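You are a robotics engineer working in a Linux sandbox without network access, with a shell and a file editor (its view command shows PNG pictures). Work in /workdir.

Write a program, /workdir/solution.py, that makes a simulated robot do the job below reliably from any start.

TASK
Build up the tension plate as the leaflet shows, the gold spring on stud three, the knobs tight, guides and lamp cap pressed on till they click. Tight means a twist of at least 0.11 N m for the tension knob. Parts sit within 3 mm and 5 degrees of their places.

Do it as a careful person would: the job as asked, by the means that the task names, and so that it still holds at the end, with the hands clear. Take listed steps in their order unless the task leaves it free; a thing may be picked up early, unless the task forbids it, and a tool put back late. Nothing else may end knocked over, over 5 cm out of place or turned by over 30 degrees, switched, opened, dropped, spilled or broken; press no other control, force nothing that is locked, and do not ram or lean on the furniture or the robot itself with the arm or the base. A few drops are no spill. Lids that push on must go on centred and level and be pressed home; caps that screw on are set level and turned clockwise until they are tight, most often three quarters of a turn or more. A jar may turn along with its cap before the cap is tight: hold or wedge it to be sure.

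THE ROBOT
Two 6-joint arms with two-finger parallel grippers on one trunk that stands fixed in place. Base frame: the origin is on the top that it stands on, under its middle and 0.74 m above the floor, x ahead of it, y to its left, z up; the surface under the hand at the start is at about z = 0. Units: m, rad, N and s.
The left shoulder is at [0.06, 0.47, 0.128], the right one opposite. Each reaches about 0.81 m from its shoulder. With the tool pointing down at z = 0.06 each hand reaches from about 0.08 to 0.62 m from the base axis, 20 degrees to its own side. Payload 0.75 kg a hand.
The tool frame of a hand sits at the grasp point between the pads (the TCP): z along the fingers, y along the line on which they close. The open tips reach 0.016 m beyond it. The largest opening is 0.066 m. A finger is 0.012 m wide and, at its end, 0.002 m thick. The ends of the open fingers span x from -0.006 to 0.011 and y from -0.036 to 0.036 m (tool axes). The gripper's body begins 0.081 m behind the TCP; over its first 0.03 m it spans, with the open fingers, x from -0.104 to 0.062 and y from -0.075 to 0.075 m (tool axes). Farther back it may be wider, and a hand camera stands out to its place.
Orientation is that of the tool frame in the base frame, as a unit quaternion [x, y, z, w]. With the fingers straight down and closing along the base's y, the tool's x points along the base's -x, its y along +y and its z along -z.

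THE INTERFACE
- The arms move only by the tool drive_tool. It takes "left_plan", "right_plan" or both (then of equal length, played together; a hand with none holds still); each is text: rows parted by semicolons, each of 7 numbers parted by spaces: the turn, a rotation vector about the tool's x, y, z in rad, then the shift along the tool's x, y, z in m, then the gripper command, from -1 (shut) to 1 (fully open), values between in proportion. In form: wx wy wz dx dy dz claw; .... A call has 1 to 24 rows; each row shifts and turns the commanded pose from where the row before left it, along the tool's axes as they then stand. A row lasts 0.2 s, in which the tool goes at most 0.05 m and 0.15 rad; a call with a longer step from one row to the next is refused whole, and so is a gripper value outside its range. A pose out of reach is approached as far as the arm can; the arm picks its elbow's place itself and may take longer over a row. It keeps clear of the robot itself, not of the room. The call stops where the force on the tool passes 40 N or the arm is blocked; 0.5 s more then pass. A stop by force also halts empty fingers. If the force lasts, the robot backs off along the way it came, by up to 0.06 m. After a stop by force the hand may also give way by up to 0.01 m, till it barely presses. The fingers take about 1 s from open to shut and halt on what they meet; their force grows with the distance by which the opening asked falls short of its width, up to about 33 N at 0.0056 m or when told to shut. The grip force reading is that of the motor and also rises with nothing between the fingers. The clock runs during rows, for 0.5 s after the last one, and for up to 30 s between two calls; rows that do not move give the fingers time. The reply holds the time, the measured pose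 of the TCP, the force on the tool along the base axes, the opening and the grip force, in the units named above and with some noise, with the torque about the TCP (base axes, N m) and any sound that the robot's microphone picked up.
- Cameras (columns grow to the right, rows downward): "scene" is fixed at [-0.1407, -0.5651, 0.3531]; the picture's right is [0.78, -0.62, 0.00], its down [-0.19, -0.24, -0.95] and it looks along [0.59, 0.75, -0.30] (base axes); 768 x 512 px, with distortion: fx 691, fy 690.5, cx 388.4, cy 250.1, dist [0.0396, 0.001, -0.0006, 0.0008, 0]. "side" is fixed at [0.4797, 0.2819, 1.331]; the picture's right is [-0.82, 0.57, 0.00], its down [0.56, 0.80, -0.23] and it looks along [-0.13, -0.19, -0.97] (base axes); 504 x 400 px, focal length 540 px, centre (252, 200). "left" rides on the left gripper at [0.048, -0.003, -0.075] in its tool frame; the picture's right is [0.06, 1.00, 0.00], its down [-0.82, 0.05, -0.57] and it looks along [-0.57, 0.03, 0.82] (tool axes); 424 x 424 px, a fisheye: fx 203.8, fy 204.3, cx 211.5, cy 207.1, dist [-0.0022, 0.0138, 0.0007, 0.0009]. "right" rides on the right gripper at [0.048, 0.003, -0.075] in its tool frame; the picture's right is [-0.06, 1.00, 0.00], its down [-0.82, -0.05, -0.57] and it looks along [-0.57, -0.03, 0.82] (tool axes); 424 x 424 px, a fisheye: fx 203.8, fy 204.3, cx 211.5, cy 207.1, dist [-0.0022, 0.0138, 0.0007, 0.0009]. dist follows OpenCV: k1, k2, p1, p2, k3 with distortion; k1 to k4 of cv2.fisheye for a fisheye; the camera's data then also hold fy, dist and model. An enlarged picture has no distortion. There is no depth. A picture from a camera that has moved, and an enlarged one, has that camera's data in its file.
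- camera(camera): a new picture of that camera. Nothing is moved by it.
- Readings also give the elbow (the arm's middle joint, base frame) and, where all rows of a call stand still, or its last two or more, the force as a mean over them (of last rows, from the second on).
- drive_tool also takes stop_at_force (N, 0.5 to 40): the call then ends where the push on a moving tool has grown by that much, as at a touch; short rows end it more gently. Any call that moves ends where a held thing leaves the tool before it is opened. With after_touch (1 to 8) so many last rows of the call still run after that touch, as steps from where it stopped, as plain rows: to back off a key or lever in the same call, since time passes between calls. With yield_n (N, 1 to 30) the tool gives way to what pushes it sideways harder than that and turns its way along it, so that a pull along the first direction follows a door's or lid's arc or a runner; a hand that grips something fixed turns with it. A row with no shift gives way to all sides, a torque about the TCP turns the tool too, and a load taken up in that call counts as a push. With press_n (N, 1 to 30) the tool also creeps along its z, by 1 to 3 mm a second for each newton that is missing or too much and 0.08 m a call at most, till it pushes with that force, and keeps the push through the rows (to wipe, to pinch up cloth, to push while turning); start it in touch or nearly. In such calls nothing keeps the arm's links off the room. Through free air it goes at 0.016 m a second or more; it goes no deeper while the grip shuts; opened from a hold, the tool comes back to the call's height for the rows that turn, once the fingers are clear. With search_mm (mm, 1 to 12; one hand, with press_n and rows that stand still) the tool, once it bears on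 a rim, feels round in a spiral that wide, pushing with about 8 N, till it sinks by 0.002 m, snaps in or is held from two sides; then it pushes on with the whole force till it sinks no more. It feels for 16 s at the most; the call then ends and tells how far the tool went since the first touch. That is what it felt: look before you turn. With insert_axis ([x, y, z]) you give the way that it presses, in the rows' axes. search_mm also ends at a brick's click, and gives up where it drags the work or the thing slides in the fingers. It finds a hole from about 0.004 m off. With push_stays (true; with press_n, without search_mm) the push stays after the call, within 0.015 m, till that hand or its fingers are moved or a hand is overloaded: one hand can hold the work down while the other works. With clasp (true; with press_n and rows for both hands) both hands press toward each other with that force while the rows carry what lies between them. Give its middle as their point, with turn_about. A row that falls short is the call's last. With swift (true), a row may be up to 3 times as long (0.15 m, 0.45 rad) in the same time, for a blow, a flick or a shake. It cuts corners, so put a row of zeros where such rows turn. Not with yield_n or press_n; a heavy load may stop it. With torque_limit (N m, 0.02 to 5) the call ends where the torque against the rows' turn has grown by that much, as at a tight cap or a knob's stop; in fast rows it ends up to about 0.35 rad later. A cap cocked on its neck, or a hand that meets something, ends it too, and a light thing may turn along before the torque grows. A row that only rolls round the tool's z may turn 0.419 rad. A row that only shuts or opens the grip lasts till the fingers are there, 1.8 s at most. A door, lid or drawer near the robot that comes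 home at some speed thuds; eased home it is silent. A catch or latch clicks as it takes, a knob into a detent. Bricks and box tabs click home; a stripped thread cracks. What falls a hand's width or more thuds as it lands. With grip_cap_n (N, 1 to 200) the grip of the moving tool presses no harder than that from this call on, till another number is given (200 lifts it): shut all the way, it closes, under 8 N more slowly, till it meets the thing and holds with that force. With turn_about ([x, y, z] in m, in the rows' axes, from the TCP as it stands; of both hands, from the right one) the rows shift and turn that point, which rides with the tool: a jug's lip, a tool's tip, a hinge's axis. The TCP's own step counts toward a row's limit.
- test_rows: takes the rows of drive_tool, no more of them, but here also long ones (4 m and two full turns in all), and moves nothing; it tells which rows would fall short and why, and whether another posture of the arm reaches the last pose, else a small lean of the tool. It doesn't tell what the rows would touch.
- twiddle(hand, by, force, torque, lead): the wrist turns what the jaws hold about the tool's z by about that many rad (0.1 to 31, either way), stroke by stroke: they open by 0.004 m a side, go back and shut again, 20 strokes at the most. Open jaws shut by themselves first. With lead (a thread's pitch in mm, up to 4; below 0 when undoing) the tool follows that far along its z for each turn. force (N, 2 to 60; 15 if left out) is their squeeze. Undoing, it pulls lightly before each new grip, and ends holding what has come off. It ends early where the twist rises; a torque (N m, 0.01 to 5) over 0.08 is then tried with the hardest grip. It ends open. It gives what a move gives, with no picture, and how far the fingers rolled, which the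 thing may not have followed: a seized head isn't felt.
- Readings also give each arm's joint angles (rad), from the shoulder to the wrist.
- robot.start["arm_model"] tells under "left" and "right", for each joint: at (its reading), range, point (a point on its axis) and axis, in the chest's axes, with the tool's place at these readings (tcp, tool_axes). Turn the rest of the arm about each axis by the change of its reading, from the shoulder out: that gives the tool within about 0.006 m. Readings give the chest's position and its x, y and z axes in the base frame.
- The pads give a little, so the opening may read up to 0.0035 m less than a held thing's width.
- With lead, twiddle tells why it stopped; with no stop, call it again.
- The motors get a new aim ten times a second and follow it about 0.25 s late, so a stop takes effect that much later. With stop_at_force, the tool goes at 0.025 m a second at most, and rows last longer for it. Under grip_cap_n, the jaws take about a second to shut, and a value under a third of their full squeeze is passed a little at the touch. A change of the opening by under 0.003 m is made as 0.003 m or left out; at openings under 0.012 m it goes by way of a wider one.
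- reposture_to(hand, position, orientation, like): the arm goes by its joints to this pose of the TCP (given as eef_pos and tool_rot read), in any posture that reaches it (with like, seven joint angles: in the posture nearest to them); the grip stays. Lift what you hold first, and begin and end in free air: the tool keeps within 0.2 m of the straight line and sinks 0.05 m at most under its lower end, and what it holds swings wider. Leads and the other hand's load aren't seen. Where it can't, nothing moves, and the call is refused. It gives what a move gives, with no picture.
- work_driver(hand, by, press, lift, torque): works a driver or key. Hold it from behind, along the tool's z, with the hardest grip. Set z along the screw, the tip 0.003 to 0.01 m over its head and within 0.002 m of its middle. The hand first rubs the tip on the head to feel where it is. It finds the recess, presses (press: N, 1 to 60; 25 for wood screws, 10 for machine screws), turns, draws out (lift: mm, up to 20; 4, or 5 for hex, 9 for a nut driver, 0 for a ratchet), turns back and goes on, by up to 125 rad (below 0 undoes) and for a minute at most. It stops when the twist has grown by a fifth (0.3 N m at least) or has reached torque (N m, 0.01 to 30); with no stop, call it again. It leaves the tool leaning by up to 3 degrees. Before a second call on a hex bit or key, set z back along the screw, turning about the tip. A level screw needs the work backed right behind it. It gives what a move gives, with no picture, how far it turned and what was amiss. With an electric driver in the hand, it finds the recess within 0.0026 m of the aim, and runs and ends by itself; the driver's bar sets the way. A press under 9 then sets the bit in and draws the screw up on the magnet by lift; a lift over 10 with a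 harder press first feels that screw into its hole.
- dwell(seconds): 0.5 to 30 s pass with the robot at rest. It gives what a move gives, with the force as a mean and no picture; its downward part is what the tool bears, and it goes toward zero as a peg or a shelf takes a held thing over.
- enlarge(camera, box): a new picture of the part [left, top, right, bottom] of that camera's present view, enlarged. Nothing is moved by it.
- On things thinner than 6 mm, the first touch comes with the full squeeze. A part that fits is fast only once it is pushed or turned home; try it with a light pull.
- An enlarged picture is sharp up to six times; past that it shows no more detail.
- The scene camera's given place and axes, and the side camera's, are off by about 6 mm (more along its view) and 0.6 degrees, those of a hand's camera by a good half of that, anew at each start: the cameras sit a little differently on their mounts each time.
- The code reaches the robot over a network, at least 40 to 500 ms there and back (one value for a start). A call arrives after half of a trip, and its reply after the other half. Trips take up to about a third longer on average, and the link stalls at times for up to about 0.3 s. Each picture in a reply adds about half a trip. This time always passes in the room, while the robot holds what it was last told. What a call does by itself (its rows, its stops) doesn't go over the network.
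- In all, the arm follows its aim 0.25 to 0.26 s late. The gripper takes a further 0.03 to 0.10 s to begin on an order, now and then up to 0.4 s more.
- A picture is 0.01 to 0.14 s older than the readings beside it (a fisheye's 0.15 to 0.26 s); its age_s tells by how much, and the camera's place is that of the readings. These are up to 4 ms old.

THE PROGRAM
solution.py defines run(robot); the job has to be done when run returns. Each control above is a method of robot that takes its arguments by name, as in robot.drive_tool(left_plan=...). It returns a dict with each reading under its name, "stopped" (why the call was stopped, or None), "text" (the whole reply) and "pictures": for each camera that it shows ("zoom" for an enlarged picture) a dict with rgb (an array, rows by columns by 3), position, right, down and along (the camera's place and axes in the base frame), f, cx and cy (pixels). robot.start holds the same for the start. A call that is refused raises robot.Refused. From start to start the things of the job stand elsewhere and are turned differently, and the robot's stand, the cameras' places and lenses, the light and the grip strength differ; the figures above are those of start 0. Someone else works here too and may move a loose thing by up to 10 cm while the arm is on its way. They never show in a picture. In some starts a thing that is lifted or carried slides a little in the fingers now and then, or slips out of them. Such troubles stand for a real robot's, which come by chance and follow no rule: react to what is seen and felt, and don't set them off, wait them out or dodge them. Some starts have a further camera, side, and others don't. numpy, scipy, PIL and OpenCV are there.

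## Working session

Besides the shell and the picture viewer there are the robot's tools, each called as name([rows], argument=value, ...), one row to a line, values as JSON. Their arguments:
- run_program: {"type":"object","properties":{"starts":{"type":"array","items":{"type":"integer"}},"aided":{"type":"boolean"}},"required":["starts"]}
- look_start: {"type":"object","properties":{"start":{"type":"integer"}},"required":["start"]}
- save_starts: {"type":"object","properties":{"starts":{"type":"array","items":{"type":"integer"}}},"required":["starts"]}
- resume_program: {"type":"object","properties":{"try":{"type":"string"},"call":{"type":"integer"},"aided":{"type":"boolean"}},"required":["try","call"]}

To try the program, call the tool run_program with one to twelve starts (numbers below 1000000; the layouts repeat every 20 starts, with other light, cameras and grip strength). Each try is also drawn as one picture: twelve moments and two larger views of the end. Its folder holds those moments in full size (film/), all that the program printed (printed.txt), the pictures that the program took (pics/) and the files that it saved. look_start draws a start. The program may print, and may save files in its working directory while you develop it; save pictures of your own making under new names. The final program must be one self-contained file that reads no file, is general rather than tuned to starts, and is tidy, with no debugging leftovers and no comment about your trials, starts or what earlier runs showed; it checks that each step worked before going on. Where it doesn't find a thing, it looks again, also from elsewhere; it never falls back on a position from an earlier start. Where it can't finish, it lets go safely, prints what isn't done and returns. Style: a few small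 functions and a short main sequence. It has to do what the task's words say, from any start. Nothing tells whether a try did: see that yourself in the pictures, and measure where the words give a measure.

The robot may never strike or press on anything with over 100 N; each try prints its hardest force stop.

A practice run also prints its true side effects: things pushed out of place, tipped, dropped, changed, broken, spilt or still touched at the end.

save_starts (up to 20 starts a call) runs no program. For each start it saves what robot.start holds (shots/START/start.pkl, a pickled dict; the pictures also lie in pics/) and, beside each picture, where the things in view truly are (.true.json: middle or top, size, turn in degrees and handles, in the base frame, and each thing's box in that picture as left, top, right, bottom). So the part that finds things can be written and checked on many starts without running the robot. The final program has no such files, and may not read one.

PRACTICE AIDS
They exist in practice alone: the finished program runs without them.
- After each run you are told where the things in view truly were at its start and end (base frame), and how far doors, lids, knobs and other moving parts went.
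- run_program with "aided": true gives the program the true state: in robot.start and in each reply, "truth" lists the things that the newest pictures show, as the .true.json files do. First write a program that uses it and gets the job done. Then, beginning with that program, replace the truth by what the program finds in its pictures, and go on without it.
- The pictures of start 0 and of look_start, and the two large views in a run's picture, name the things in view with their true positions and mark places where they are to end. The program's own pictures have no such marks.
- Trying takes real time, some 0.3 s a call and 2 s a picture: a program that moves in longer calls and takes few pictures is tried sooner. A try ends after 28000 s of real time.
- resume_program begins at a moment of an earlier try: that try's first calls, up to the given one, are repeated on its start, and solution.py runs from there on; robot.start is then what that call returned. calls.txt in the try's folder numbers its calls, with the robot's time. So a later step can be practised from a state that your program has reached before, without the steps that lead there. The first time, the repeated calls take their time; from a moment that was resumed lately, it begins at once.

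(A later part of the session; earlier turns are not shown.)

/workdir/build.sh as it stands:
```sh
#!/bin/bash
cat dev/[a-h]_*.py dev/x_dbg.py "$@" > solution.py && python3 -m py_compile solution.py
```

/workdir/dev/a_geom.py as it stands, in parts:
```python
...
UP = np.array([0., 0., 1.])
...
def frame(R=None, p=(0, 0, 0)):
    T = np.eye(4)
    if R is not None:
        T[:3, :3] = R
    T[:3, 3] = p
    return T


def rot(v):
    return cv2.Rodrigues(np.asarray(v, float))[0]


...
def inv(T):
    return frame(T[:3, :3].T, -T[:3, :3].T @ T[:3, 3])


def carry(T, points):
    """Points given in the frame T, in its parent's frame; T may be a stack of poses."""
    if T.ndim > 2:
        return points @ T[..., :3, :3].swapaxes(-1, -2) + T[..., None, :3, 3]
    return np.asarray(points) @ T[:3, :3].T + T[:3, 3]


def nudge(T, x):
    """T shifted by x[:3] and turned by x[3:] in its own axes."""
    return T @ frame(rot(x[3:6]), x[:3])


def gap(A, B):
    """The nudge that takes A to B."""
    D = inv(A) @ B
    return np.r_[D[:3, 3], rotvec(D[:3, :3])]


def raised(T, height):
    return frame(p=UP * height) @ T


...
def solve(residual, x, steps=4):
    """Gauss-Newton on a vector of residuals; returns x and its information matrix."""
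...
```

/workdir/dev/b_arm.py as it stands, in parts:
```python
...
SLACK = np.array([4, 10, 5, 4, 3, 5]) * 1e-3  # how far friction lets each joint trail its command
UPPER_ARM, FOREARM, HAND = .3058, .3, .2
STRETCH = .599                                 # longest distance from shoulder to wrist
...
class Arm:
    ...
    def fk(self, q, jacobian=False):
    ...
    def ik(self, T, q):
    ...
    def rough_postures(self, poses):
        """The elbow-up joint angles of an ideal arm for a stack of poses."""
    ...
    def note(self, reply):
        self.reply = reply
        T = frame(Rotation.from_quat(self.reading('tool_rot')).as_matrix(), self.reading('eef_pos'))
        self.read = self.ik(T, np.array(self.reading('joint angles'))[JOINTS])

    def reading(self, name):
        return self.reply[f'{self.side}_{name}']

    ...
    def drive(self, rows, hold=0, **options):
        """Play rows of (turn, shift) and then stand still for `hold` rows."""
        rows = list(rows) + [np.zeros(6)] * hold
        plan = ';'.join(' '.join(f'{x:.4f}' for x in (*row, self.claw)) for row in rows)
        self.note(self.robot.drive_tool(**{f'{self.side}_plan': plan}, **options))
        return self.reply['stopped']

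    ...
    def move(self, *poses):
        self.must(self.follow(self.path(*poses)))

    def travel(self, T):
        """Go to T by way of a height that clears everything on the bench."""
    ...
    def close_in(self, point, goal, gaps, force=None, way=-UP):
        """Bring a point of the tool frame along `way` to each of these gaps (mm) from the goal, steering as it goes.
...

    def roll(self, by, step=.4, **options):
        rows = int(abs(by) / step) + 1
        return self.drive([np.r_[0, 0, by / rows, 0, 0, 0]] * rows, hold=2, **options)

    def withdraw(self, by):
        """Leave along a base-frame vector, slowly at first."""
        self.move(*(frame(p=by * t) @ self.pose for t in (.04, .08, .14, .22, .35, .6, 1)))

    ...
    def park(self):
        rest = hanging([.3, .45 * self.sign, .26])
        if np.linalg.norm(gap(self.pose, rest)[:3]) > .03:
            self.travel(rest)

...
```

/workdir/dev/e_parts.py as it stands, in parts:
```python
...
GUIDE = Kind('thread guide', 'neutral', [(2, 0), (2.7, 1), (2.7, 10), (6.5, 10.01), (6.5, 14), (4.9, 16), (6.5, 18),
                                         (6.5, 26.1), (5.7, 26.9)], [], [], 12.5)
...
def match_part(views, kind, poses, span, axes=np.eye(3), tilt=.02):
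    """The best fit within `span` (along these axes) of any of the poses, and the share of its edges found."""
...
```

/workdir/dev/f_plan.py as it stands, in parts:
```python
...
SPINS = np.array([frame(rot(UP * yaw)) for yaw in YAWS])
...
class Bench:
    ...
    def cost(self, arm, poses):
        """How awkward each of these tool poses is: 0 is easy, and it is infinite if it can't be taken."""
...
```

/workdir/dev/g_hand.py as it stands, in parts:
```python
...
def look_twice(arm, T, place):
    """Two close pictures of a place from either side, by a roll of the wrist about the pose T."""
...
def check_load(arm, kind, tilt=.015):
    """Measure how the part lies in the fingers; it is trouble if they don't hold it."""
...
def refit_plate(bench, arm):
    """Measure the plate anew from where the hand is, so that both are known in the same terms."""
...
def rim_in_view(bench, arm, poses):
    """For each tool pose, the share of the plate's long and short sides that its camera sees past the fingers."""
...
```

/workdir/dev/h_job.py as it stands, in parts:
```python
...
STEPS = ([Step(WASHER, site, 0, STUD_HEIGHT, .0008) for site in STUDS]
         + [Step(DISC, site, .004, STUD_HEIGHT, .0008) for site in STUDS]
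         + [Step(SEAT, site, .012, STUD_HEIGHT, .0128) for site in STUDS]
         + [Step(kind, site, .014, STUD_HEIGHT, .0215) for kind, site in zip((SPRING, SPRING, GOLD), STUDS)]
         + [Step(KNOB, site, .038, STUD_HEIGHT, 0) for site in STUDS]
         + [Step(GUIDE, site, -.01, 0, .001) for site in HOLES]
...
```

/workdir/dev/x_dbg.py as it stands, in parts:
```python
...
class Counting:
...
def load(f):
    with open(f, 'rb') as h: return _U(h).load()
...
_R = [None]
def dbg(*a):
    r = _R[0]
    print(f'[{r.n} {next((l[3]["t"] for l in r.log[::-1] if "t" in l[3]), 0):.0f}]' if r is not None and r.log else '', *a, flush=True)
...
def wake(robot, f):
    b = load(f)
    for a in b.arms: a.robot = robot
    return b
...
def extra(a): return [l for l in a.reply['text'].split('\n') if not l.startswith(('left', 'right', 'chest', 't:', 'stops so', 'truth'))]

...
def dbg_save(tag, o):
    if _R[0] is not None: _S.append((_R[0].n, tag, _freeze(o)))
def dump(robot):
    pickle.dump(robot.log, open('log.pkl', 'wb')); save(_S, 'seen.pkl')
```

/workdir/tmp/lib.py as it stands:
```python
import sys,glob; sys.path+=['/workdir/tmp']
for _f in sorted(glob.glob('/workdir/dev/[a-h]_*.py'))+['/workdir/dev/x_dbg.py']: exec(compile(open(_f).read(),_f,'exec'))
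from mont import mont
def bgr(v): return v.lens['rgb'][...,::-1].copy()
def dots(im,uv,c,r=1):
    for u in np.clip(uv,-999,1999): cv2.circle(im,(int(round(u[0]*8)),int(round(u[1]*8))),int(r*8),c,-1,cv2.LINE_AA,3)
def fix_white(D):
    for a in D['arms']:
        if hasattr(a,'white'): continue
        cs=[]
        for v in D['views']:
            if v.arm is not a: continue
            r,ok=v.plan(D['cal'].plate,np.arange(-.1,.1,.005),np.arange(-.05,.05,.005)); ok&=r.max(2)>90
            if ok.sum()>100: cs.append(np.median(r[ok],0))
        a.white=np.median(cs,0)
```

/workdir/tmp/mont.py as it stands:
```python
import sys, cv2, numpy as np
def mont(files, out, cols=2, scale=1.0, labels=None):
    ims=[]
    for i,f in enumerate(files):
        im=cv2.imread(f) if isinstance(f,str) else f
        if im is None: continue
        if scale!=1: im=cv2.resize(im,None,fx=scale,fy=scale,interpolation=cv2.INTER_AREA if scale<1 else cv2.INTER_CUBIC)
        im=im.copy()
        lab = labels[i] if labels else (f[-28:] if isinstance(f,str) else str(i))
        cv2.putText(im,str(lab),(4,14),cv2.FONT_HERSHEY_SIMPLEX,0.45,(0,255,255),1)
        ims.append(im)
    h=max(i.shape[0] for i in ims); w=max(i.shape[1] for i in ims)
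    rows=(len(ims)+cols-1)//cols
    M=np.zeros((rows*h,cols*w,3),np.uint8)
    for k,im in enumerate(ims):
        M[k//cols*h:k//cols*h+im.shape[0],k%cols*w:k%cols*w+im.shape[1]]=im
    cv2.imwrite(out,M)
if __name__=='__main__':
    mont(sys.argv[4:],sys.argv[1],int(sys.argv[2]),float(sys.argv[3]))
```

```bash
cd /workdir; ls runs/024_start19/pics runs/025_start19/pics | grep png; python3 tmp/mont.py tmp/o.png 4 1.0 runs/024_start19/pics/*zoom.png runs/025_start19/pics/*zoom.png runs/023_start19/pics/236_zoom.png runs/023_start19/pics/225_zoom.png runs/023_start19/pics/227_zoom.png
```

```text
216_left.png
217_zoom.png
218_left.png
223_left.png
238_left.png
239_zoom.png
240_left.png
223_zoom.png
224_left.png
230_left.png
244_left.png
245_zoom.png
246_left.png
```

View /workdir/tmp/o.png

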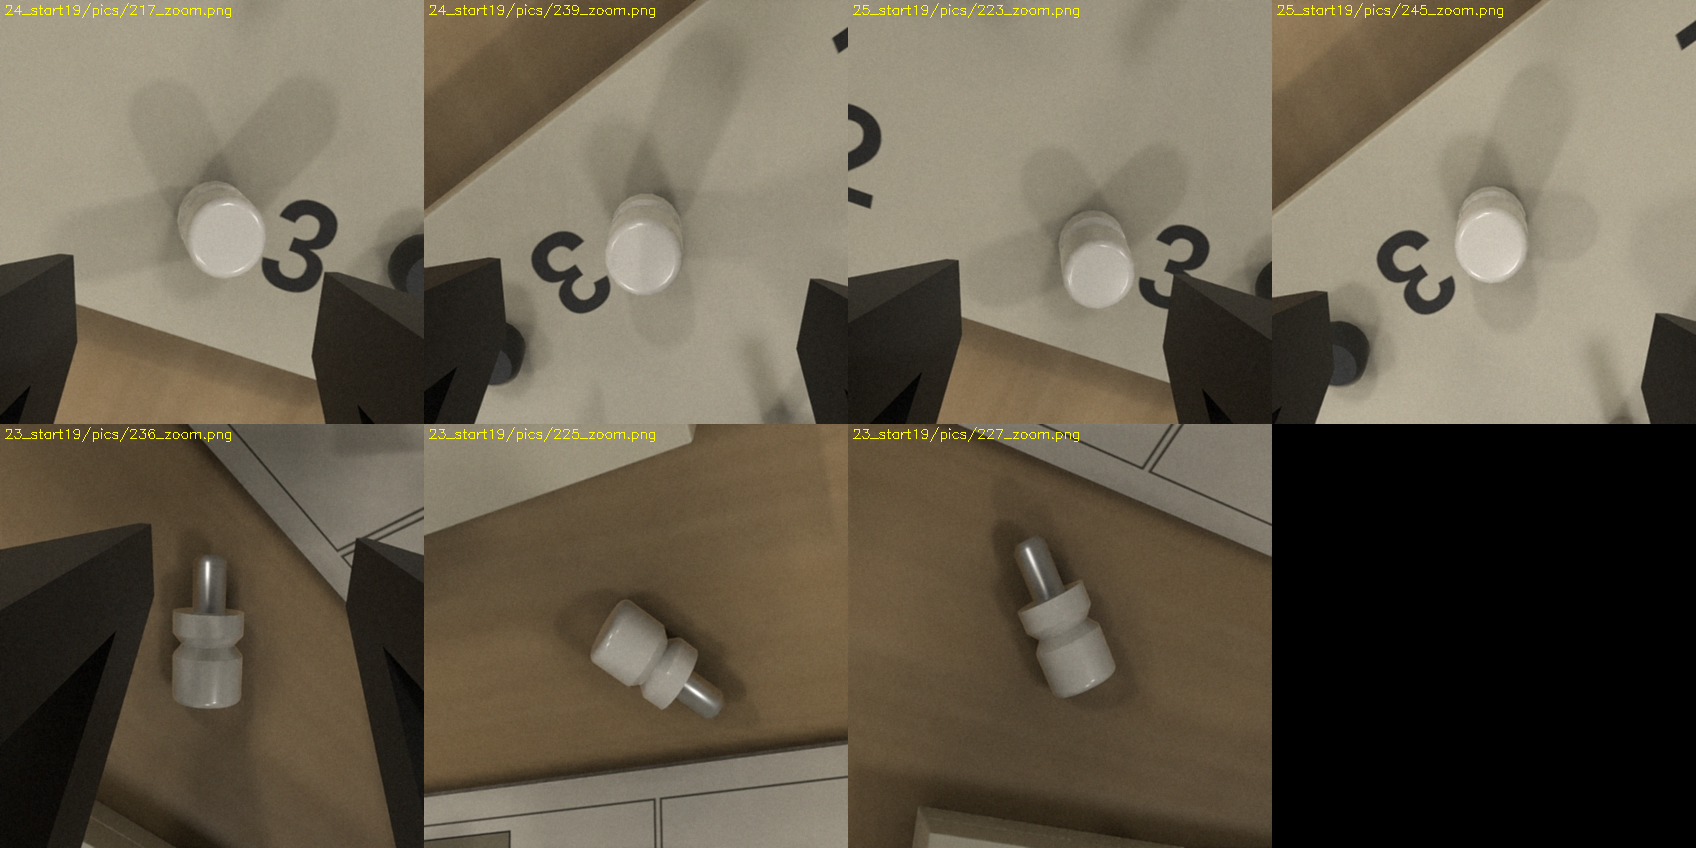

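```bash
cd /workdir; cat > tmp/k1.py <<'E'
exec(open('tmp/lib.py').read())
b=load('runs/023_start19/state124.pkl')
rows={0:[],1:[]}
for f in sorted(glob.glob('runs/0[12]*/log.pkl')):
    try: log=pickle.load(open(f,'rb'))
    except Exception as e: print(f,e); continue
    for k,a in enumerate(b.arms):
        prev=None
        for n,name,kw,r in log:
            if name!='drive_tool' or f'{a.side}_eef_pos' not in r: continue
            a.note(r); q=a.read.copy(); T,J=a.fk(q,True)
            tau=J.T@np.r_[r[a.side+'_ft_force'],r[a.side+'_moment']]
            plan=kw.get(a.side+'_plan')
            if prev is not None and plan and not r['stopped'] and not any(x in kw for x in('press_n','yield_n')):
                R=np.array([[float(x) for x in row.split()] for row in plan.split(';')])
                C=a.fk(prev[0])
                for row in R: C=nudge(C,np.r_[row[3:6],row[:3]])
                if np.abs(R[:,3:6]).sum()<.03 and np.abs(R[:,:3]).sum()<.1:
                    dq=a.ik(C,prev[0])-q
                    rows[k].append(np.r_[dq,tau-prev[1]])
            prev=(q,tau) if not r['stopped'] else None
for k in rows:
    D=np.array(rows[k]); print(len(D))
    if len(D)<5: continue
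    for j in range(6):
        x,y=D[:,j],-D[:,6+j]
        s=(x@y)/(x@x); print(j,round(s,1),'corr',round(np.corrcoef(x,y)[0,1],2),'sd x',round(x.std()*1e3,1),'res',round((y-s*x).std(),3))
E
python3 tmp/k1.py
```

```text
Traceback (most recent call last):
  File "/workdir/tmp/k1.py", line 9, in <module>
    for n,name,kw,r in log:
        ^^^^^^^^^^^
ValueError: not enough values to unpack (expected 4, got 2)
```

```bash
cd /workdir; sed -i "s/    for k,a in enumerate(b.arms):/    if not isinstance(log,list) or len(log[0])!=4: continue\n    for k,a in enumerate(b.arms):/" tmp/k1.py; python3 tmp/k1.py
```

```text
584
0 35.4 corr 0.24 sd x 2.3 res 0.321
1 43.4 corr 0.3 sd x 4.9 res 0.623
2 41.7 corr 0.34 sd x 4.5 res 0.515
3 7.4 corr 0.13 sd x 2.6 res 0.149
4 31.3 corr 0.37 sd x 3.6 res 0.277
5 1.3 corr 0.12 sd x 3.3 res 0.033
69
0 23.9 corr 0.16 sd x 2.9 res 0.392
1 122.6 corr 0.73 sd x 8.0 res 0.913
2 10.5 corr 0.11 sd x 6.9 res 0.857
3 41.7 corr 0.69 sd x 3.8 res 0.169
4 21.8 corr 0.38 sd x 5.6 res 0.304
5 -0.3 corr -0.02 sd x 3.5 res 0.049
```

```bash
cd /workdir; cat > tmp/k2.py <<'E'
exec(open('tmp/lib.py').read())
b=load('runs/023_start19/state124.pkl')
for f in sorted(glob.glob('runs/0[12]*/log.pkl')):
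    log=pickle.load(open(f,'rb'))
    if not isinstance(log,list) or len(log[0])!=4: continue
    for k,a in enumerate(b.arms):
        C=None
        for n,name,kw,r in log:
            if name!='drive_tool' or f'{a.side}_eef_pos' not in r: continue
            a.note(r); q=a.read.copy(); T,J=a.fk(q,True)
            W=np.r_[r[a.side+'_ft_force'],r[a.side+'_moment']]
            tau=J.T@W
            plan=kw.get(a.side+'_plan')
            if C is not None and plan:
                R=np.array([[float(x) for x in row.split()] for row in plan.split(';')])
                for row in R: C=nudge(C,np.r_[row[3:6],row[:3]])
            if 'press_n' in kw: 
                if W[2]>8: print(f[5:8],n,'press',W,'tau',-tau, 'dq/dz',np.linalg.solve(J,np.r_[T[:3,2],0,0,0]), 'moved',(q-q0)*1e3)
                C=None
            else:
                q0=q
                if r['stopped'] and plan: C=T if 'measured one' in r['stopped'] else None
                elif C is not None and np.linalg.norm(W[:3])>5: print(f[5:8],n,W,'tau',-tau,'err',(a.ik(C,q)-q)*1e3)
                elif C is None or np.linalg.norm(W[:3])<2: C=T
E
python3 tmp/k2.py
```

```text
013 30 [-0.8   5.   -1.2  -0.02  0.01  0.01] tau [ 0.7  -0.21 -0.91  0.08 -0.91 -0.01] err [ -1.37 -18.99  32.17  16.33 -13.55   3.7 ]
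013 95 [-3.6  24.8  26.5  -0.42  0.18 -0.06] tau [ 6.95 12.98  2.55  2.55 -4.39  0.06] err [ 88.72  28.38  13.7   38.7  -52.51   4.28]
013 69 [-1.1  -5.   -1.8   0.05  0.02 -0.02] tau [ 0.36 -0.43 -1.11 -0.07 -1.05 -0.04] err [  5.13  -5.39  -8.34   1.12  -2.58 -21.52]
013 70 [-0.6  -5.1  -2.5   0.05  0.02 -0.03] tau [ 0.64 -0.82 -1.29 -0.03 -1.1  -0.05] err [  6.6   -8.92   0.2   -0.64  -9.86 -12.32]
014 53 [ 2.4  -0.8   4.7  -0.04  0.02  0.03] tau [ 0.61  2.16  1.93  0.27  0.38 -0.03] err [ 5.61  0.63  0.01 -0.85  5.71 -2.66]
014 85 [ 0.3  -1.7   4.8  -0.06  0.04  0.02] tau [-0.48  1.44  1.22 -0.3   0.02 -0.02] err [ 2.97  0.43 -1.61 -1.97  5.35  0.04]
014 163 [ 1.9  -1.3   6.7  -0.04  0.11 -0.05] tau [0.24 2.93 2.45 0.16 0.36 0.06] err [-1.04 -3.94  8.73  0.28 -2.78  1.95]
014 164 [ 2.5  -2.2  10.   -0.03  0.11 -0.05] tau [0.2  4.38 3.67 0.21 0.55 0.06] err [-1.36 -4.12 10.06  0.66 -2.    1.47]
014 226 [-2.6   4.3  -0.6  -0.03  0.01 -0.06] tau [ 0.26 -0.33 -0.8  -0.1  -0.95  0.04] err [  4.09  -1.29 -13.38   0.08   7.24  -2.92]
014 242 [ 3.6  -3.9  -0.1   0.01  0.05  0.03] tau [ 0.08  0.34  1.05  0.    1.02 -0.03] err [ -2.94 -41.91  15.19  -1.19  -6.13  -7.07]
014 320 [ 0.2   0.8   7.8   0.08  0.05 -0.01] tau [ 0.22  2.59  1.62  0.18 -0.25  0.01] err [ 1.24  1.01  4.24  2.58 -3.63 -1.34]
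014 321 [ 0.4   1.   11.7   0.1   0.06  0.01] tau [ 0.33  3.93  2.55  0.24 -0.3  -0.01] err [ 4.77  4.1   5.28  1.17 -3.35  0.2 ]
014 322 [ 0.2   2.2  14.6   0.05  0.08  0.02] tau [ 0.55  4.89  2.9   0.31 -0.5  -0.02] err [ 7.48  6.46  7.29  2.09 -3.73  1.06]
014 323 press [-2.2   6.1  29.9   0.33  0.37  0.  ] tau [ 0.69  9.48  4.54  0.41 -1.82  0.02] dq/dz [-0.13  1.87  1.37 -0.12 -3.24  0.09] moved [  4.17   5.68  14.73  -3.55 -32.     4.49]
015 59 [ 1.4   0.9   5.2   0.1  -0.04  0.01] tau [ 0.7   2.1   1.41  0.45 -0.05 -0.01] err [ 2.86 -0.44 -8.18  4.3   4.15 -2.38]
017 88 [-4.1   3.3  -0.2  -0.01  0.03  0.01] tau [-0.32 -0.17 -0.94 -0.16 -1.05 -0.01] err [ 1.09 -0.39 -3.99 -0.72 -5.51  1.56]
017 128 [ 5.9   4.8  10.3  -0.85 -0.29  0.31] tau [-0.69  5.02  4.13  0.82  1.39  0.37] err [-4.69 12.86 40.92  3.1  -5.    6.  ]
017 129 [ 4.8   5.4  19.9  -1.66 -0.95  0.39] tau [-1.37 10.3   7.16  1.78  1.52  0.52] err [-14.14  46.43  55.34  19.38   0.3   11.06]
017 130 [ 1.    6.9  34.8  -2.61 -2.54  0.01] tau [-2.81 19.19 12.24  3.05  2.04  0.22] err [-22.28  83.02  63.29  35.61  11.2   16.94]
017 137 [-4.8  -2.   -1.    0.01 -0.03 -0.01] tau [-0.53 -0.22 -1.01 -0.22 -1.   -0.01] err [ -2.61  25.21 -39.22  -4.81  20.78  -8.55]
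017 145 [-4.   -2.8  -1.5   0.01  0.   -0.02] tau [-0.49 -0.83 -1.22 -0.21 -0.94 -0.02] err [  2.05  -6.41   9.15  -3.05 -16.77   0.25]
017 146 [-4.   -4.6  -1.8   0.04 -0.03  0.01] tau [ 0.17 -0.97 -1.48  0.03 -1.15  0.01] err [  1.38 -10.47  17.68  -1.89 -21.34   0.32]
017 149 [-4.4  -3.7  -1.3   0.01 -0.02  0.  ] tau [-0.32 -0.6  -1.17 -0.12 -1.11 -0.  ] err [  7.63  27.57 -22.77  -0.81  10.14   8.73]
020 113 [ 0.8   0.1   5.9   0.03  0.   -0.03] tau [0.21 2.06 1.56 0.19 0.01 0.03] err [ 0.52  3.56  2.94  2.61 -4.84  0.76]
020 114 [-0.4   0.8   7.7   0.01  0.01  0.01] tau [ 0.07  2.6   1.54  0.06 -0.24 -0.01] err [ 1.05  5.2   4.67  2.99 -6.23  1.17]
020 132 [-0.1   1.4   5.6   0.03  0.02 -0.01] tau [ 0.26  1.84  0.95  0.17 -0.31  0.01] err [ 1.29  3.71  0.44  0.39 -1.29  1.21]
020 133 press [-0.9   1.    9.7   0.04  0.06  0.  ] tau [-0.04  3.24  1.9   0.02 -0.39  0.  ] dq/dz [-0.12  1.65  1.61 -0.09 -3.26  0.07] moved [-0.76 -0.36  0.81  1.34 -2.08 -1.39]
020 134 press [-4.8   3.6  20.2   0.07  0.07  0.02] tau [-0.56  6.6   2.97 -0.22 -1.31 -0.02] dq/dz [-0.11  1.69  1.57 -0.09 -3.26  0.07] moved [  0.36  -1.22   6.92   1.71 -14.47  -0.09]
020 135 press [-8.2   8.7  32.2   0.17  0.15  0.04] tau [-0.42 10.29  3.73 -0.14 -2.67 -0.03] dq/dz [-0.11  1.71  1.54 -0.09 -3.25  0.07] moved [  0.17  -3.53  10.4    2.14 -22.84  -0.3 ]
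021 171 [-2.8   4.4  10.1   0.08  0.02 -0.02] tau [ 0.26  3.02  0.51  0.2  -1.67  0.08] err [ -1.08  10.26  -3.82  11.92 -10.69   0.7 ]
021 196 [-2.    4.3  11.2   0.08  0.03  0.  ] tau [ 0.49  3.4   0.95  0.31 -1.83  0.06] err [ -0.13   9.22  -4.26   3.37 -18.24   2.06]
021 197 [ 1.2   4.8  16.5   0.08 -0.1  -0.02] tau [ 1.5   5.28  2.32  0.76 -3.1   0.1 ] err [ 12.07  17.34   0.72  11.22 -28.76   3.61]
021 198 [ 5.3   3.6  17.9   0.07 -0.1  -0.03] tau [ 2.35  5.89  3.38  1.07 -3.6   0.09] err [ 30.06  23.85   6.62  17.85 -33.72   2.64]
021 210 [-2.5   1.6   5.7   0.09  0.13 -0.02] tau [-0.33  1.65  0.43  0.17 -0.63  0.06] err [ 1.14  3.43 -5.47 -0.18 -9.63 -0.61]
021 211 [ 0.4   4.8  11.3   0.09  0.05 -0.01] tau [ 1.28  3.43  0.92  0.22 -2.13  0.07] err [  7.25   8.36  -3.79   4.84 -19.18   3.18]
021 212 [ 1.3   4.2  12.6   0.08  0.06 -0.08] tau [ 1.32  3.92  1.47  0.45 -2.33  0.1 ] err [ 18.45  11.13  -0.77   9.18 -24.71   3.64]
021 213 [ 1.6   5.2   9.3  -0.13  0.18 -0.14] tau [ 1.59  2.89  0.55  0.03 -1.79 -0.08] err [ 18.05   5.64   0.07  -1.09 -21.12  -2.54]
021 230 press [-2.7   1.6  10.7   0.06  0.05 -0.05] tau [-0.39  3.67  1.52 -0.08 -0.76  0.05] dq/dz [-0.1   1.57  1.56 -0.08 -3.13  0.06] moved [  4.25   5.74  12.91  -0.74 -16.58   2.6 ]
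021 231 press [-5.3   6.6  22.2   0.12  0.1   0.03] tau [ 0.23  7.45  2.37  0.16 -2.03 -0.02] dq/dz [-0.1   1.59  1.55 -0.08 -3.13  0.06] moved [  3.78   3.65  16.23   0.13 -21.74   1.82]
021 232 press [-10.3    9.9   31.8    0.2    0.15   0.04] tau [-0.31 10.5   2.65 -0.06 -3.31 -0.03] dq/dz [-0.1   1.61  1.52 -0.08 -3.13  0.06] moved [  4.25   0.64  20.5   -0.73 -29.26   2.89]
022 142 [-2.7   1.8   7.1   0.05  0.03  0.01] tau [-0.03  2.92  1.17  0.25 -0.51  0.03] err [-2.26  6.47  1.96  8.21 -1.45 -2.33]
022 143 [-2.3   1.9  12.   -0.04  0.   -0.03] tau [ 0.08  5.25  2.94  0.59 -0.8  -0.01] err [-2.29 13.75 10.65  7.72 -5.58 -1.62]
022 157 [-2.8   1.2   7.4   0.06  0.08 -0.07] tau [-0.35  3.04  1.36  0.29 -0.29  0.08] err [ 3.94  8.69  0.46  2.64 -0.26 -2.5 ]
022 158 [-3.    3.4  13.5   0.07  0.08 -0.03] tau [ 0.47  5.69  2.77  0.54 -1.06  0.06] err [ 6.76 18.48  6.48  5.46 -6.52 -1.53]
022 177 press [-3.3   2.9   9.8   0.12  0.05  0.05] tau [ 0.29  4.13  1.22  0.2  -1.05 -0.05] dq/dz [-0.1   1.15  1.64 -0.05 -2.79  0.05] moved [  1.58  -0.06  12.21  -2.95 -17.03   4.43]
022 178 press [-6.4   2.2  22.4   0.18  0.13  0.01] tau [-0.88  9.69  3.83 -0.18 -1.57 -0.  ] dq/dz [-0.08  1.3   1.41 -0.05 -2.71  0.04] moved [ 14.11  12.22  35.72   3.71 -67.21   5.14]
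022 179 press [-9.9   4.4  32.6   0.31  0.24  0.09] tau [-0.91 13.94  5.15 -0.17 -2.55 -0.07] dq/dz [-0.08  1.33  1.37 -0.05 -2.7   0.04] moved [ 14.02   8.52  41.96   3.47 -76.08   5.37]
022 215 [-2.9   3.5   6.8   0.01  0.02  0.04] tau [ 0.35  2.36  0.43  0.09 -0.69 -0.02] err [-0.06  3.14  6.73 -5.98 -8.99  5.3 ]
022 216 [-3.    4.5  11.8   0.08 -0.11  0.04] tau [ 0.64  4.33  1.66  0.47 -1.17  0.04] err [  2.08  10.3   11.65   3.56 -12.95   1.8 ]
022 232 press [-1.2   0.   10.2   0.06  0.    0.04] tau [-0.29  4.19  2.42 -0.05 -0.24 -0.04] dq/dz [-0.09  1.35  1.58 -0.06 -2.93  0.05] moved [ -0.58   0.2    1.81   2.71 -23.92   1.65]
022 233 press [-3.4   3.1  20.7   0.21  0.11  0.04] tau [ 0.11  8.23  3.91  0.21 -1.13 -0.03] dq/dz [-0.09  1.41  1.5  -0.06 -2.91  0.05] moved [  0.14  -4.76  11.33   1.88 -44.97   0.45]
022 234 press [-7.6   5.5  30.9   0.32  0.11  0.07] tau [-0.23 12.19  5.1   0.15 -2.1  -0.06] dq/dz [-0.09  1.43  1.47 -0.06 -2.9   0.05] moved [ -0.07  -6.58  14.15   3.21 -51.85  -0.17]
022 297 [-3.6   4.5   8.9   0.12  0.03  0.06] tau [ 0.18  2.62  0.24  0.16 -1.24  0.04] err [ 7.31  9.85 -0.04  1.28 -5.69  3.32]
022 299 press [-4.7  -0.1   9.5  -0.02 -0.01 -0.06] tau [-1.38  3.22  1.89  0.51 -0.29  0.03] dq/dz [-2.29  2.62 -0.38 -3.12 -2.26  2.08] moved [ -1.22   0.8   14.2  -36.2  -11.02  45.89]
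022 310 [-1.4   2.7  11.4   0.12 -0.03  0.04] tau [ 0.33  3.65  1.86  0.75 -1.14  0.05] err [ -1.5   10.74   3.04   9.29 -10.04   1.31]
022 311 [ 0.1   3.6  16.1   0.14 -0.1   0.05] tau [ 0.98  5.29  3.01  1.29 -1.76  0.06] err [  4.62  17.93  11.95  15.64 -21.02   5.13]
022 329 press [-2.6   0.7   8.5   0.   -0.03 -0.05] tau [-0.57  2.98  1.33 -0.17 -0.47  0.05] dq/dz [-0.09  1.68  1.46 -0.08 -3.14  0.06] moved [ -0.5   15.12  12.14   2.58 -30.72  -2.56]
022 330 press [-4.7   3.7  20.9   0.09  0.11 -0.01] tau [-0.34  7.11  2.98 -0.08 -1.4   0.02] dq/dz [-0.1   1.7   1.44 -0.08 -3.14  0.06] moved [  1.04  12.58  16.25  -0.87 -37.     2.68]
022 331 press [-8.4   9.2  32.4   0.1   0.13  0.05] tau [ 0.1  10.83  3.51  0.08 -2.74 -0.04] dq/dz [-0.09  1.72  1.42 -0.08 -3.14  0.06] moved [  0.42  10.04  20.23   0.62 -44.32   1.44]
022 256 [ 0.7   1.4   5.3   0.03  0.01 -0.08] tau [-0.24  2.93  1.92 -0.12  0.27 -0.08] err [-0.37 -0.56  0.27  1.43 -1.17 -0.75]
023 148 [-1.7  -0.7   8.9   0.02  0.06  0.01] tau [-0.62  3.15  1.95 -0.29 -0.2  -0.01] err [-0.27  9.71  2.53 -1.1  -5.96  0.57]
023 161 [-1.7   1.7   7.1   0.07  0.01 -0.02] tau [-0.04  2.36  0.87  0.06 -0.55  0.02] err [ 2.64  7.52  2.6   0.8  -6.12  2.49]
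023 173 [-1.7   3.4   7.4  -0.01  0.01 -0.03] tau [ 0.37  2.43  0.55  0.2  -0.75  0.03] err [ 1.75  4.9   3.61 -2.37 -8.09  3.13]
023 175 press [-3.2   2.5   9.9   0.02  0.06  0.04] tau [-0.18  3.26  0.98 -0.14 -0.87 -0.04] dq/dz [-0.04  1.78  1.37 -0.03 -3.15  0.02] moved [ 0.58  0.37  1.78  0.95 -8.4   2.95]
023 176 press [-4.7   4.4  19.3   0.03  0.18 -0.02] tau [-0.17  6.43  2.39 -0.12 -1.43  0.02] dq/dz [-0.04  1.8   1.34 -0.03 -3.14  0.02] moved [  1.4   -0.06   5.16   1.87 -17.62   1.74]
023 177 press [-6.8   7.6  24.2  -0.02  0.14  0.  ] tau [ 0.1   8.01  2.33 -0.02 -2.09 -0.  ] dq/dz [-0.04  1.83  1.3  -0.03 -3.14  0.02] moved [  0.87   0.05   8.57   2.78 -27.42   2.42]
023 191 [-2.4   3.5  -2.7  -0.01 -0.02 -0.02] tau [-0.25 -0.71 -1.2  -0.12 -0.8   0.02] err [-8.65  3.68 24.66 14.91 -7.97 -8.25]
023 202 [ 0.4   1.1   4.9  -0.01  0.01 -0.01] tau [0.6  2.51 1.45 0.4  0.06 0.01] err [-0.38 -0.84  0.6   2.44  3.   -1.34]
023 262 [-0.9   0.3   6.    0.05  0.07 -0.03] tau [-0.18  2.36  1.2  -0.01 -0.31  0.03] err [ 0.69  1.58  2.8  -0.13 -4.42 -1.84]
023 263 [-2.1   1.9  13.4   0.13  0.16 -0.04] tau [ 0.    5.19  2.37  0.13 -0.87  0.05] err [ 0.97  8.88  4.08  1.14 -8.8  -4.6 ]
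023 264 [-4.9   3.3  17.6   0.17  0.21 -0.02] tau [-0.28  6.68  2.42 -0.01 -1.54  0.03] err [  2.46  18.13   5.79  -0.05 -13.68  -0.95]
023 273 [-1.3  -0.2   7.1   0.05  0.1  -0.05] tau [-0.47  2.8   1.5  -0.12 -0.28  0.06] err [-0.62  1.    2.86 -0.12 -3.89 -0.35]
023 274 [-3.3   2.5  12.4   0.06  0.16  0.  ] tau [-0.1   4.74  1.77 -0.02 -1.01  0.01] err [ -1.12   5.28   8.1   -0.42 -13.41  -0.2 ]
023 275 [-3.5   3.   16.3   0.16  0.19 -0.04] tau [-0.03  6.25  2.57  0.13 -1.18  0.05] err [ -2.08  13.71  10.61   0.53 -18.18  -1.15]
023 285 [-1.9   0.8   4.6   0.02  0.07  0.01] tau [-0.24  1.7   0.51 -0.11 -0.43 -0.01] err [ 0.33  2.74  2.61 -0.18 -5.32  0.69]
023 286 [-3.3   2.1   9.1   0.09  0.12  0.  ] tau [-0.21  3.35  0.99 -0.05 -0.88  0.01] err [  0.64   5.54   5.13  -0.37 -10.61   1.38]
023 287 [-5.2   4.8  14.2   0.14  0.21  0.  ] tau [ 0.14  5.12  1.15  0.09 -1.6   0.01] err [  0.84   9.64   9.86  -0.7  -19.42   2.19]
023 296 [0.5  0.   8.   0.05 0.05 0.02] tau [ 0.15  3.27  2.18  0.12 -0.02 -0.02] err [ 3.85 -0.9   5.48  0.23 -6.58 -4.43]
023 297 [-1.6   2.7  13.2   0.09  0.11 -0.02] tau [ 0.41  5.12  2.36  0.28 -0.77  0.03] err [  5.44   4.94   9.68   1.82 -14.28  -4.69]
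023 298 [-2.9   3.1  17.5   0.2   0.16  0.02] tau [ 0.23  6.7   2.99  0.24 -1.11 -0.01] err [  7.26  14.69  11.65   2.78 -19.71  -4.18]
023 299 [-4.1   5.5  22.    0.21  0.12  0.02] tau [ 0.66  8.43  3.41  0.46 -1.51 -0.01] err [  4.95  30.98  10.73   1.68 -17.02  -2.91]
023 300 [-2.   -1.4  21.4   0.21  0.03  0.03] tau [-0.97  8.77  5.46 -0.14 -0.09 -0.02] err [-13.08  36.46  20.    -2.57  -6.54  -5.96]
023 302 press [-4.5   3.4  12.4   0.22  0.1   0.07] tau [-0.13  4.56  1.21  0.01 -1.18 -0.05] dq/dz [-0.09  1.82  0.97 -0.07 -2.79  0.06] moved [ -0.2    0.65   0.41  -0.14 -15.2    0.19]
023 303 press [-5.5   4.7  17.8   0.28  0.14  0.04] tau [-0.03  6.64  2.06  0.11 -1.48 -0.02] dq/dz [-0.09  1.84  0.95 -0.07 -2.79  0.06] moved [ -0.68  -1.29   3.65   0.51 -20.48  -0.51]
023 304 press [-7.9   7.   24.6   0.4   0.25  0.08] tau [ 0.06  9.08  2.61  0.14 -2.19 -0.05] dq/dz [-0.09  1.85  0.93 -0.08 -2.78  0.06] moved [  0.16  -3.38   7.22  -1.35 -26.15   1.46]
023 305 press [-9.9   9.3  28.3   0.5   0.3   0.03] tau [ 0.17 10.29  2.47  0.27 -2.83  0.  ] dq/dz [-0.09  1.86  0.92 -0.08 -2.78  0.06] moved [  0.02  -3.88   8.5   -1.04 -28.92   1.22]
023 227 [ 0.3  -0.5   5.    0.01  0.    0.05] tau [ 0.1   1.87  1.03  0.12 -0.1   0.05] err [-3.08 -1.44 -0.88  8.26 -0.31 -7.93]
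024 190 press [ 2.    0.1   8.7   0.01 -0.06 -0.02] tau [0.56 3.4  2.75 0.42 0.26 0.02] dq/dz [-0.14  1.57  1.54 -0.11 -3.11  0.08] moved [ -5.41   2.5    1.25  -7.81 -29.99  -0.84]
024 191 press [-0.7   2.   14.9   0.09 -0.01  0.03] tau [ 0.36  5.46  3.19  0.31 -0.46 -0.03] dq/dz [-0.14  1.58  1.52 -0.11 -3.1   0.08] moved [ -6.35   1.76   3.04  -6.89 -34.99  -2.06]
024 192 press [-2.    3.1  21.2   0.22  0.01 -0.04] tau [ 0.21  7.66  4.18  0.42 -0.87  0.05] dq/dz [-0.15  1.61  1.48 -0.11 -3.09  0.08] moved [ -6.07   0.84   6.    -9.52 -45.67  -0.15]
024 193 press [-3.4   4.4  23.9   0.17 -0.02 -0.01] tau [ 0.2   8.64  4.32  0.39 -1.16  0.02] dq/dz [-0.15  1.64  1.45 -0.11 -3.09  0.08] moved [ -6.46  -0.16   9.42 -10.42 -54.39   0.22]
024 194 press [-4.    5.7  29.9   0.25 -0.04 -0.04] tau [ 0.34 10.8   5.4   0.58 -1.45  0.05] dq/dz [-0.15  1.65  1.44 -0.11 -3.09  0.08] moved [ -6.58  -0.09   9.7   -9.95 -56.71  -0.06]
025 197 [0.6  0.   6.6  0.05 0.01 0.  ] tau [ 0.17  2.46  1.79  0.16 -0.    0.  ] err [-1.36  4.65  5.59 -0.48 -0.1  -0.87]
025 198 press [ 1.9  -0.6  10.6   0.06 -0.05 -0.03] tau [0.34 4.09 3.32 0.37 0.29 0.03] dq/dz [-0.14  1.58  1.53 -0.1  -3.11  0.08] moved [  0.12  -0.42   3.22  -3.99 -15.8    0.75]
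025 199 press [ 1.2  -0.2  15.3   0.04 -0.01 -0.01] tau [0.27 5.82 4.27 0.31 0.13 0.01] dq/dz [-0.14  1.59  1.51 -0.1  -3.1   0.08] moved [ -0.69  -0.2    4.36  -3.07 -21.08   1.44]
```

```bash
cd /workdir; python3 - <<'E'
p='dev/b_arm.py'; s=open(p).read()
s=s.replace('''UPPER_ARM, FOREARM''','''STIFFNESS = np.array([80, 265, 227, 60, 90, 15])  # of each joint, N m per rad
UPPER_ARM, FOREARM''',1)
s=s.replace('''    def roll(self, by''','''    def bear(self, force, sink=0., hold=2):
        """Press straight down with this force and go `sink` deeper if the work gives way. The joints are commanded
        by the torques that this takes, since a plain command downward would also push sideways."""
        J = self.fk(self.q, True)[1]
        aim = self.read - force * J[2] / STIFFNESS + np.linalg.solve(J, [0, 0, -sink, 0, 0, 0])
        command, rows = self.fk(self.read + self.lead), []
        for t in (.25, .5, .75, 1):
            step = np.round(gap(command, self.fk(aim + (1 - t) * (self.read + self.lead - aim))), 4)
            command = nudge(command, step)
            rows.append(np.roll(step, 3))
        stopped = self.drive(rows, hold)
        self.lead = (aim - self.read) * (not stopped)
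        return bool(self.reply.get('heard'))

    def roll(self, by''',1)
open(p,'w').write(s)
E
cat > dev/exp10.py <<'E'
def side(bench, holder, looker, G):
    holder.move(raised(holder.pose, .2 - holder.pose[2, 3]), G)
    check_load(holder, GUIDE)
    pose = holder.pose @ holder.load
    views = look_twice(looker, LOOK[0], carry(pose, GUIDE.middle))
    seen, share = match_part(views, GUIDE, [pose], np.full(3, .006), tilt=.08)
    dbg_save('offer', (views, GUIDE, pose, seen))
    L = inv(holder.pose) @ seen
    dbg('side', L[:3, 3] * 1e3, 'axis', L[:3, 2] * 57, 'was', holder.load[:3, 3] * 1e3, holder.load[:3, 2] * 57, share)
    looker.park()
    return L
LOOK = []
def over(bench, arm, step):
    def options(height):
        return bench.plate @ frame(p=step.site + UP * height) @ SPINS @ inv(arm.load)
    o = options(step.gate + .016)
    spin = (bench.cost(arm, options(step.foot)) + bench.cost(arm, o) + 8 * np.maximum(.8 - rim_in_view(bench, arm, o), 0)).argmin()
    arm.travel(options(.06)[spin]); refit_plate(bench, arm)
    arm.move(options(step.gate + .018)[spin]); refit_plate(bench, arm); check_load(arm, GUIDE)
    foot = arm.load[:3, 3]; gate = carry(bench.plate, step.site + UP * step.gate)
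    arm.close_in(foot, gate, (11, 8, 6, 4, 2, 1))
    def st(tag): dbg('   ', tag, (carry(arm.pose, foot) - gate) * 1e3, 'tilt', (arm.pose @ arm.load)[:2, 2] * 57, arm.reading('ft_force'), extra(arm))
    st('gate')
    return foot, gate, st
def run(robot):
    robot = _R[0] = Counting(robot); robot.n = 124; t0 = time.time()
    bench = wake(robot, f'/workdir/runs/023_start19/state124.pkl'); arm, other = bench.arms
    arm.load[2, 3] = .026; arm.load[0, 3] -= .0006; arm.load[1, 3] = 0
    G = arm.pose
    old = pickle.load(open('/workdir/runs/023_start19/log.pkl', 'rb'))
    r = [l[3] for l in old if l[0] == 120][0]; keep_r = other.reply; other.note(r); T = other.pose; other.note(keep_r)
    T = T @ frame(p=-.07 * UP); LOOK.append(T @ frame(rot(-UP * (other.rough_postures(T[None]) * other.mirror)[0, 5])))
    try:
        side(bench, arm, other, G)
        for mode, step in zip(('bear', 'yield', 'bear2'), STEPS[-2:-5:-1]):
            foot, gate, st = over(bench, arm, step)
            if mode == 'bear':
                arm.close_in(foot, gate, (-2, -5, -8), 8); st('down')
                for f in (6, 10, 10, 14):
                    if carry(arm.pose, foot)[2] - gate[2] < -.008: break
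                    arm.bear(f, .001); st(f'bear {f}')
            if mode == 'yield':
                arm.close_in(foot, gate, (-2,), 8); st('down')
                for f in (6, 10):
                    if carry(arm.pose, foot)[2] - gate[2] < -.008: break
                    arm.drive([], hold=8, press_n=f, yield_n=1); st(f'yield {f}')
                arm.drive([], hold=8, press_n=1)
            if mode == 'bear2':
                for f in (2, 3, 4, 5, 6, 8, 10):
                    if carry(arm.pose, foot)[2] - gate[2] < -.008: break
                    arm.bear(f, .002); st(f'bear {f}')
            arm.bear(0); st('unload')
            arm.withdraw(UP * .04); print('real', time.time() - t0)
        side(bench, arm, other, G)
    finally:
        dump(robot)
E
./build.sh dev/exp10.py
```

```text
(no output)
```

resume_program(try="023_start19", call=124)

```text
start 19: the program crashed; ended at 338 s after 2 calls; force stops 0; side effects: none; picture: runs/026_start19/film.png
truly, at the start (base frame, m): tension plate middle [0.367, 0.161, 0.039], turned -174.0 degrees; felt washer middle [0.289, 0.509, 0.027], turned 0.0 degrees; tension disc middle [0.359, 0.508, 0.029], turned 0.0 degrees; spring seat middle [0.429, 0.508, 0.029], turned 0.0 degrees; spring middle [0.358, -0.086, 0.03], turned 0.0 degrees; felt washer middle [0.289, 0.447, 0.027], turned 0.0 degrees; tension disc middle [0.359, 0.446, 0.029], turned 0.0 degrees; spring seat middle [0.429, 0.446, 0.029], turned 0.0 degrees; spring middle [0.358, 0.038, 0.03], turned 0.0 degrees; felt washer middle [0.289, 0.385, 0.027], turned 0.0 degrees; tension disc middle [0.359, 0.384, 0.029], turned 0.0 degrees; spring seat middle [0.429, 0.384, 0.029], turned 0.0 degrees; spring middle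 [0.358, -0.024, 0.03], turned 0.0 degrees; tension knob middle [0.428, 0.038, 0.031], turned 0.0 degrees; thread guide middle [0.515, 0.219, 0.013], turned 44.0 degrees; tension knob middle [0.428, -0.024, 0.031], turned 0.0 degrees
truly, at the end (base frame, m): tension plate middle [0.367, 0.161, 0.039], turned -174.0 degrees; felt washer middle [0.289, 0.509, 0.027], turned 0.0 degrees; tension disc middle [0.359, 0.508, 0.029], turned 0.0 degrees; spring seat middle [0.429, 0.508, 0.029], turned 0.0 degrees; spring middle [0.358, -0.086, 0.03], turned 0.0 degrees; felt washer middle [0.289, 0.447, 0.027], turned 0.0 degrees; tension disc middle [0.359, 0.446, 0.029], turned 0.0 degrees; spring seat middle [0.429, 0.446, 0.029], turned 0.0 degrees; spring middle [0.358, 0.038, 0.03], turned 0.0 degrees; felt washer middle [0.289, 0.385, 0.027], turned 0.0 degrees; tension disc middle [0.359, 0.384, 0.029], turned 0.0 degrees; spring seat middle [0.429, 0.384, 0.029], turned 0.0 degrees; spring middle [0.358, -0.024, 0.03], turned 0.0 degrees; tension knob middle [0.428, 0.038, 0.031], turned 0.0 degrees; thread guide middle [0.516, 0.218, 0.013], turned -47.0 degrees; tension knob middle [0.428, -0.024, 0.031], turned 0.0 degrees
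[126 337]    load thread guide [ 1.74 -3.89 24.62] change [ 3.59 -3.89  1.36 -0.65 -0.46  0.  ] 0.35 0.0
Traceback (most recent call last):
  File "solution.py", line 1361, in run
    side(bench, arm, other, G)
    ~~~~^^^^^^^^^^^^^^^^^^^^^^
  File "solution.py", line 1330, in side
    check_load(holder, GUIDE)
    ~~~~~~~~~~^^^^^^^^^^^^^^^
  File "solution.py", line 1053, in check_load
    raise Trouble(f'the {kind.name} is not held properly')
<run_path>.Trouble: the thread guide is not held properly
```

```bash
cd /workdir; ls runs/026_start19/pics runs/026_start19/film; cat runs/026_start19/calls.txt | sed -n '116,128p'; sed -n '116,126p' runs/023_start19/calls.txt; python3 - <<'E'
import pickle
for l in pickle.load(open('runs/026_start19/log.pkl','rb')): print(l[0],l[1],l[2],l[3]['text'])
E
```

```text
runs/026_start19/film:
00_235s.png
01_250s.png
02_250s.png
03_265s.png
04_280s.png
05_280s.png
06_295s.png
07_295s.png
08_311s.png
09_328s.png
10_328s.png
11_338s.png

runs/026_start19/pics:
159_zoom.json
159_zoom.png
161_zoom.json
161_zoom.png
116 317.4 s drive_tool
117 318.8 s drive_tool
118 320.2 s drive_tool
119 322.9 s drive_tool
120 325.5 s drive_tool
121 328.1 s drive_tool
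122 333.4 s drive_tool
123 334.4 s drive_tool
124 334.7 s enlarge
125 337.3 s drive_tool
126 337.6 s enlarge
116 320.8 s drive_tool
117 322.3 s drive_tool
118 323.7 s drive_tool
119 326.2 s drive_tool
120 328.8 s drive_tool
121 331.4 s drive_tool
122 336.7 s drive_tool
123 340.1 s drive_tool
124 340.4 s enlarge
125 343.4 s drive_tool
126 343.8 s camera
125 drive_tool {'left_plan': '-0.0021 0.0009 0.0029 -0.0066 -0.0004 0.0154 -1.0000;-0.0027 -0.0021 0.0013 -0.0059 -0.0004 0.0155 -1.0000;-0.0015 -0.0004 0.0038 -0.0051 0.0007 0.0145 -1.0000;0.0165 0.0150 -0.0035 0.0080 -0.0006 -0.0249 -1.0000;0.0015 -0.0002 -0.0023 0.0055 0.0002 -0.0143 -1.0000;0.0007 -0.0021 -0.0011 0.0058 0.0010 -0.0134 -1.0000;0.0000 0.0000 0.0000 0.0000 0.0000 0.0000 -1.0000;0.0000 0.0000 0.0000 0.0000 0.0000 0.0000 -1.0000'} t: 337.3
left_eef_pos: [0.2896, 0.0752, 0.2363]
left_tool_rot: [0.725, -0.665, 0.121, 0.133]
left_ft_force: [0.6, -0.2, -1.0]
left_mean force: [0.26, 0.04, -1.3]
left_moment: [-0.03, -0.01, -0.06]
left_opening: 0.0
left_grasp_force: 25.9
left_joint angles: [0.953, 0.129, 0.0, 1.426, 0.216, 1.295, 2.581]
left_elbow: [0.1158, 0.3901, 0.4181]
right_eef_pos: [0.2344, -0.2271, 0.423]
right_tool_rot: [-0.389, 0.869, -0.255, 0.169]
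right_ft_force: [0.3, 0.5, -1.7]
right_mean force: [0.0, -0.12, -1.15]
right_moment: [-0.05, 0.05, 0.02]
right_opening: 0.0271
right_grasp_force: 0.1
right_joint angles: [1.326, -0.002, 0.0, 1.021, -0.749, 2.192, 0.056]
right_elbow: [0.0741, -0.4129, 0.4281]
left joints allow a turn about the tool's z of: [5.585, -0.349]
chest position: [-0.0, 0.0, 0.128]
chest axes: [[1.0, 0.0, 0.0], [0.0, 1.0, 0.0], [0.0, 0.0, 1.0]]
126 enlarge {'camera': 'left', 'box': [152.93294862542922, 99.88498136537605, 270.4830145630146, 217.43504730296144]} 3.17 times; it has an f, cx and cy of its own
```

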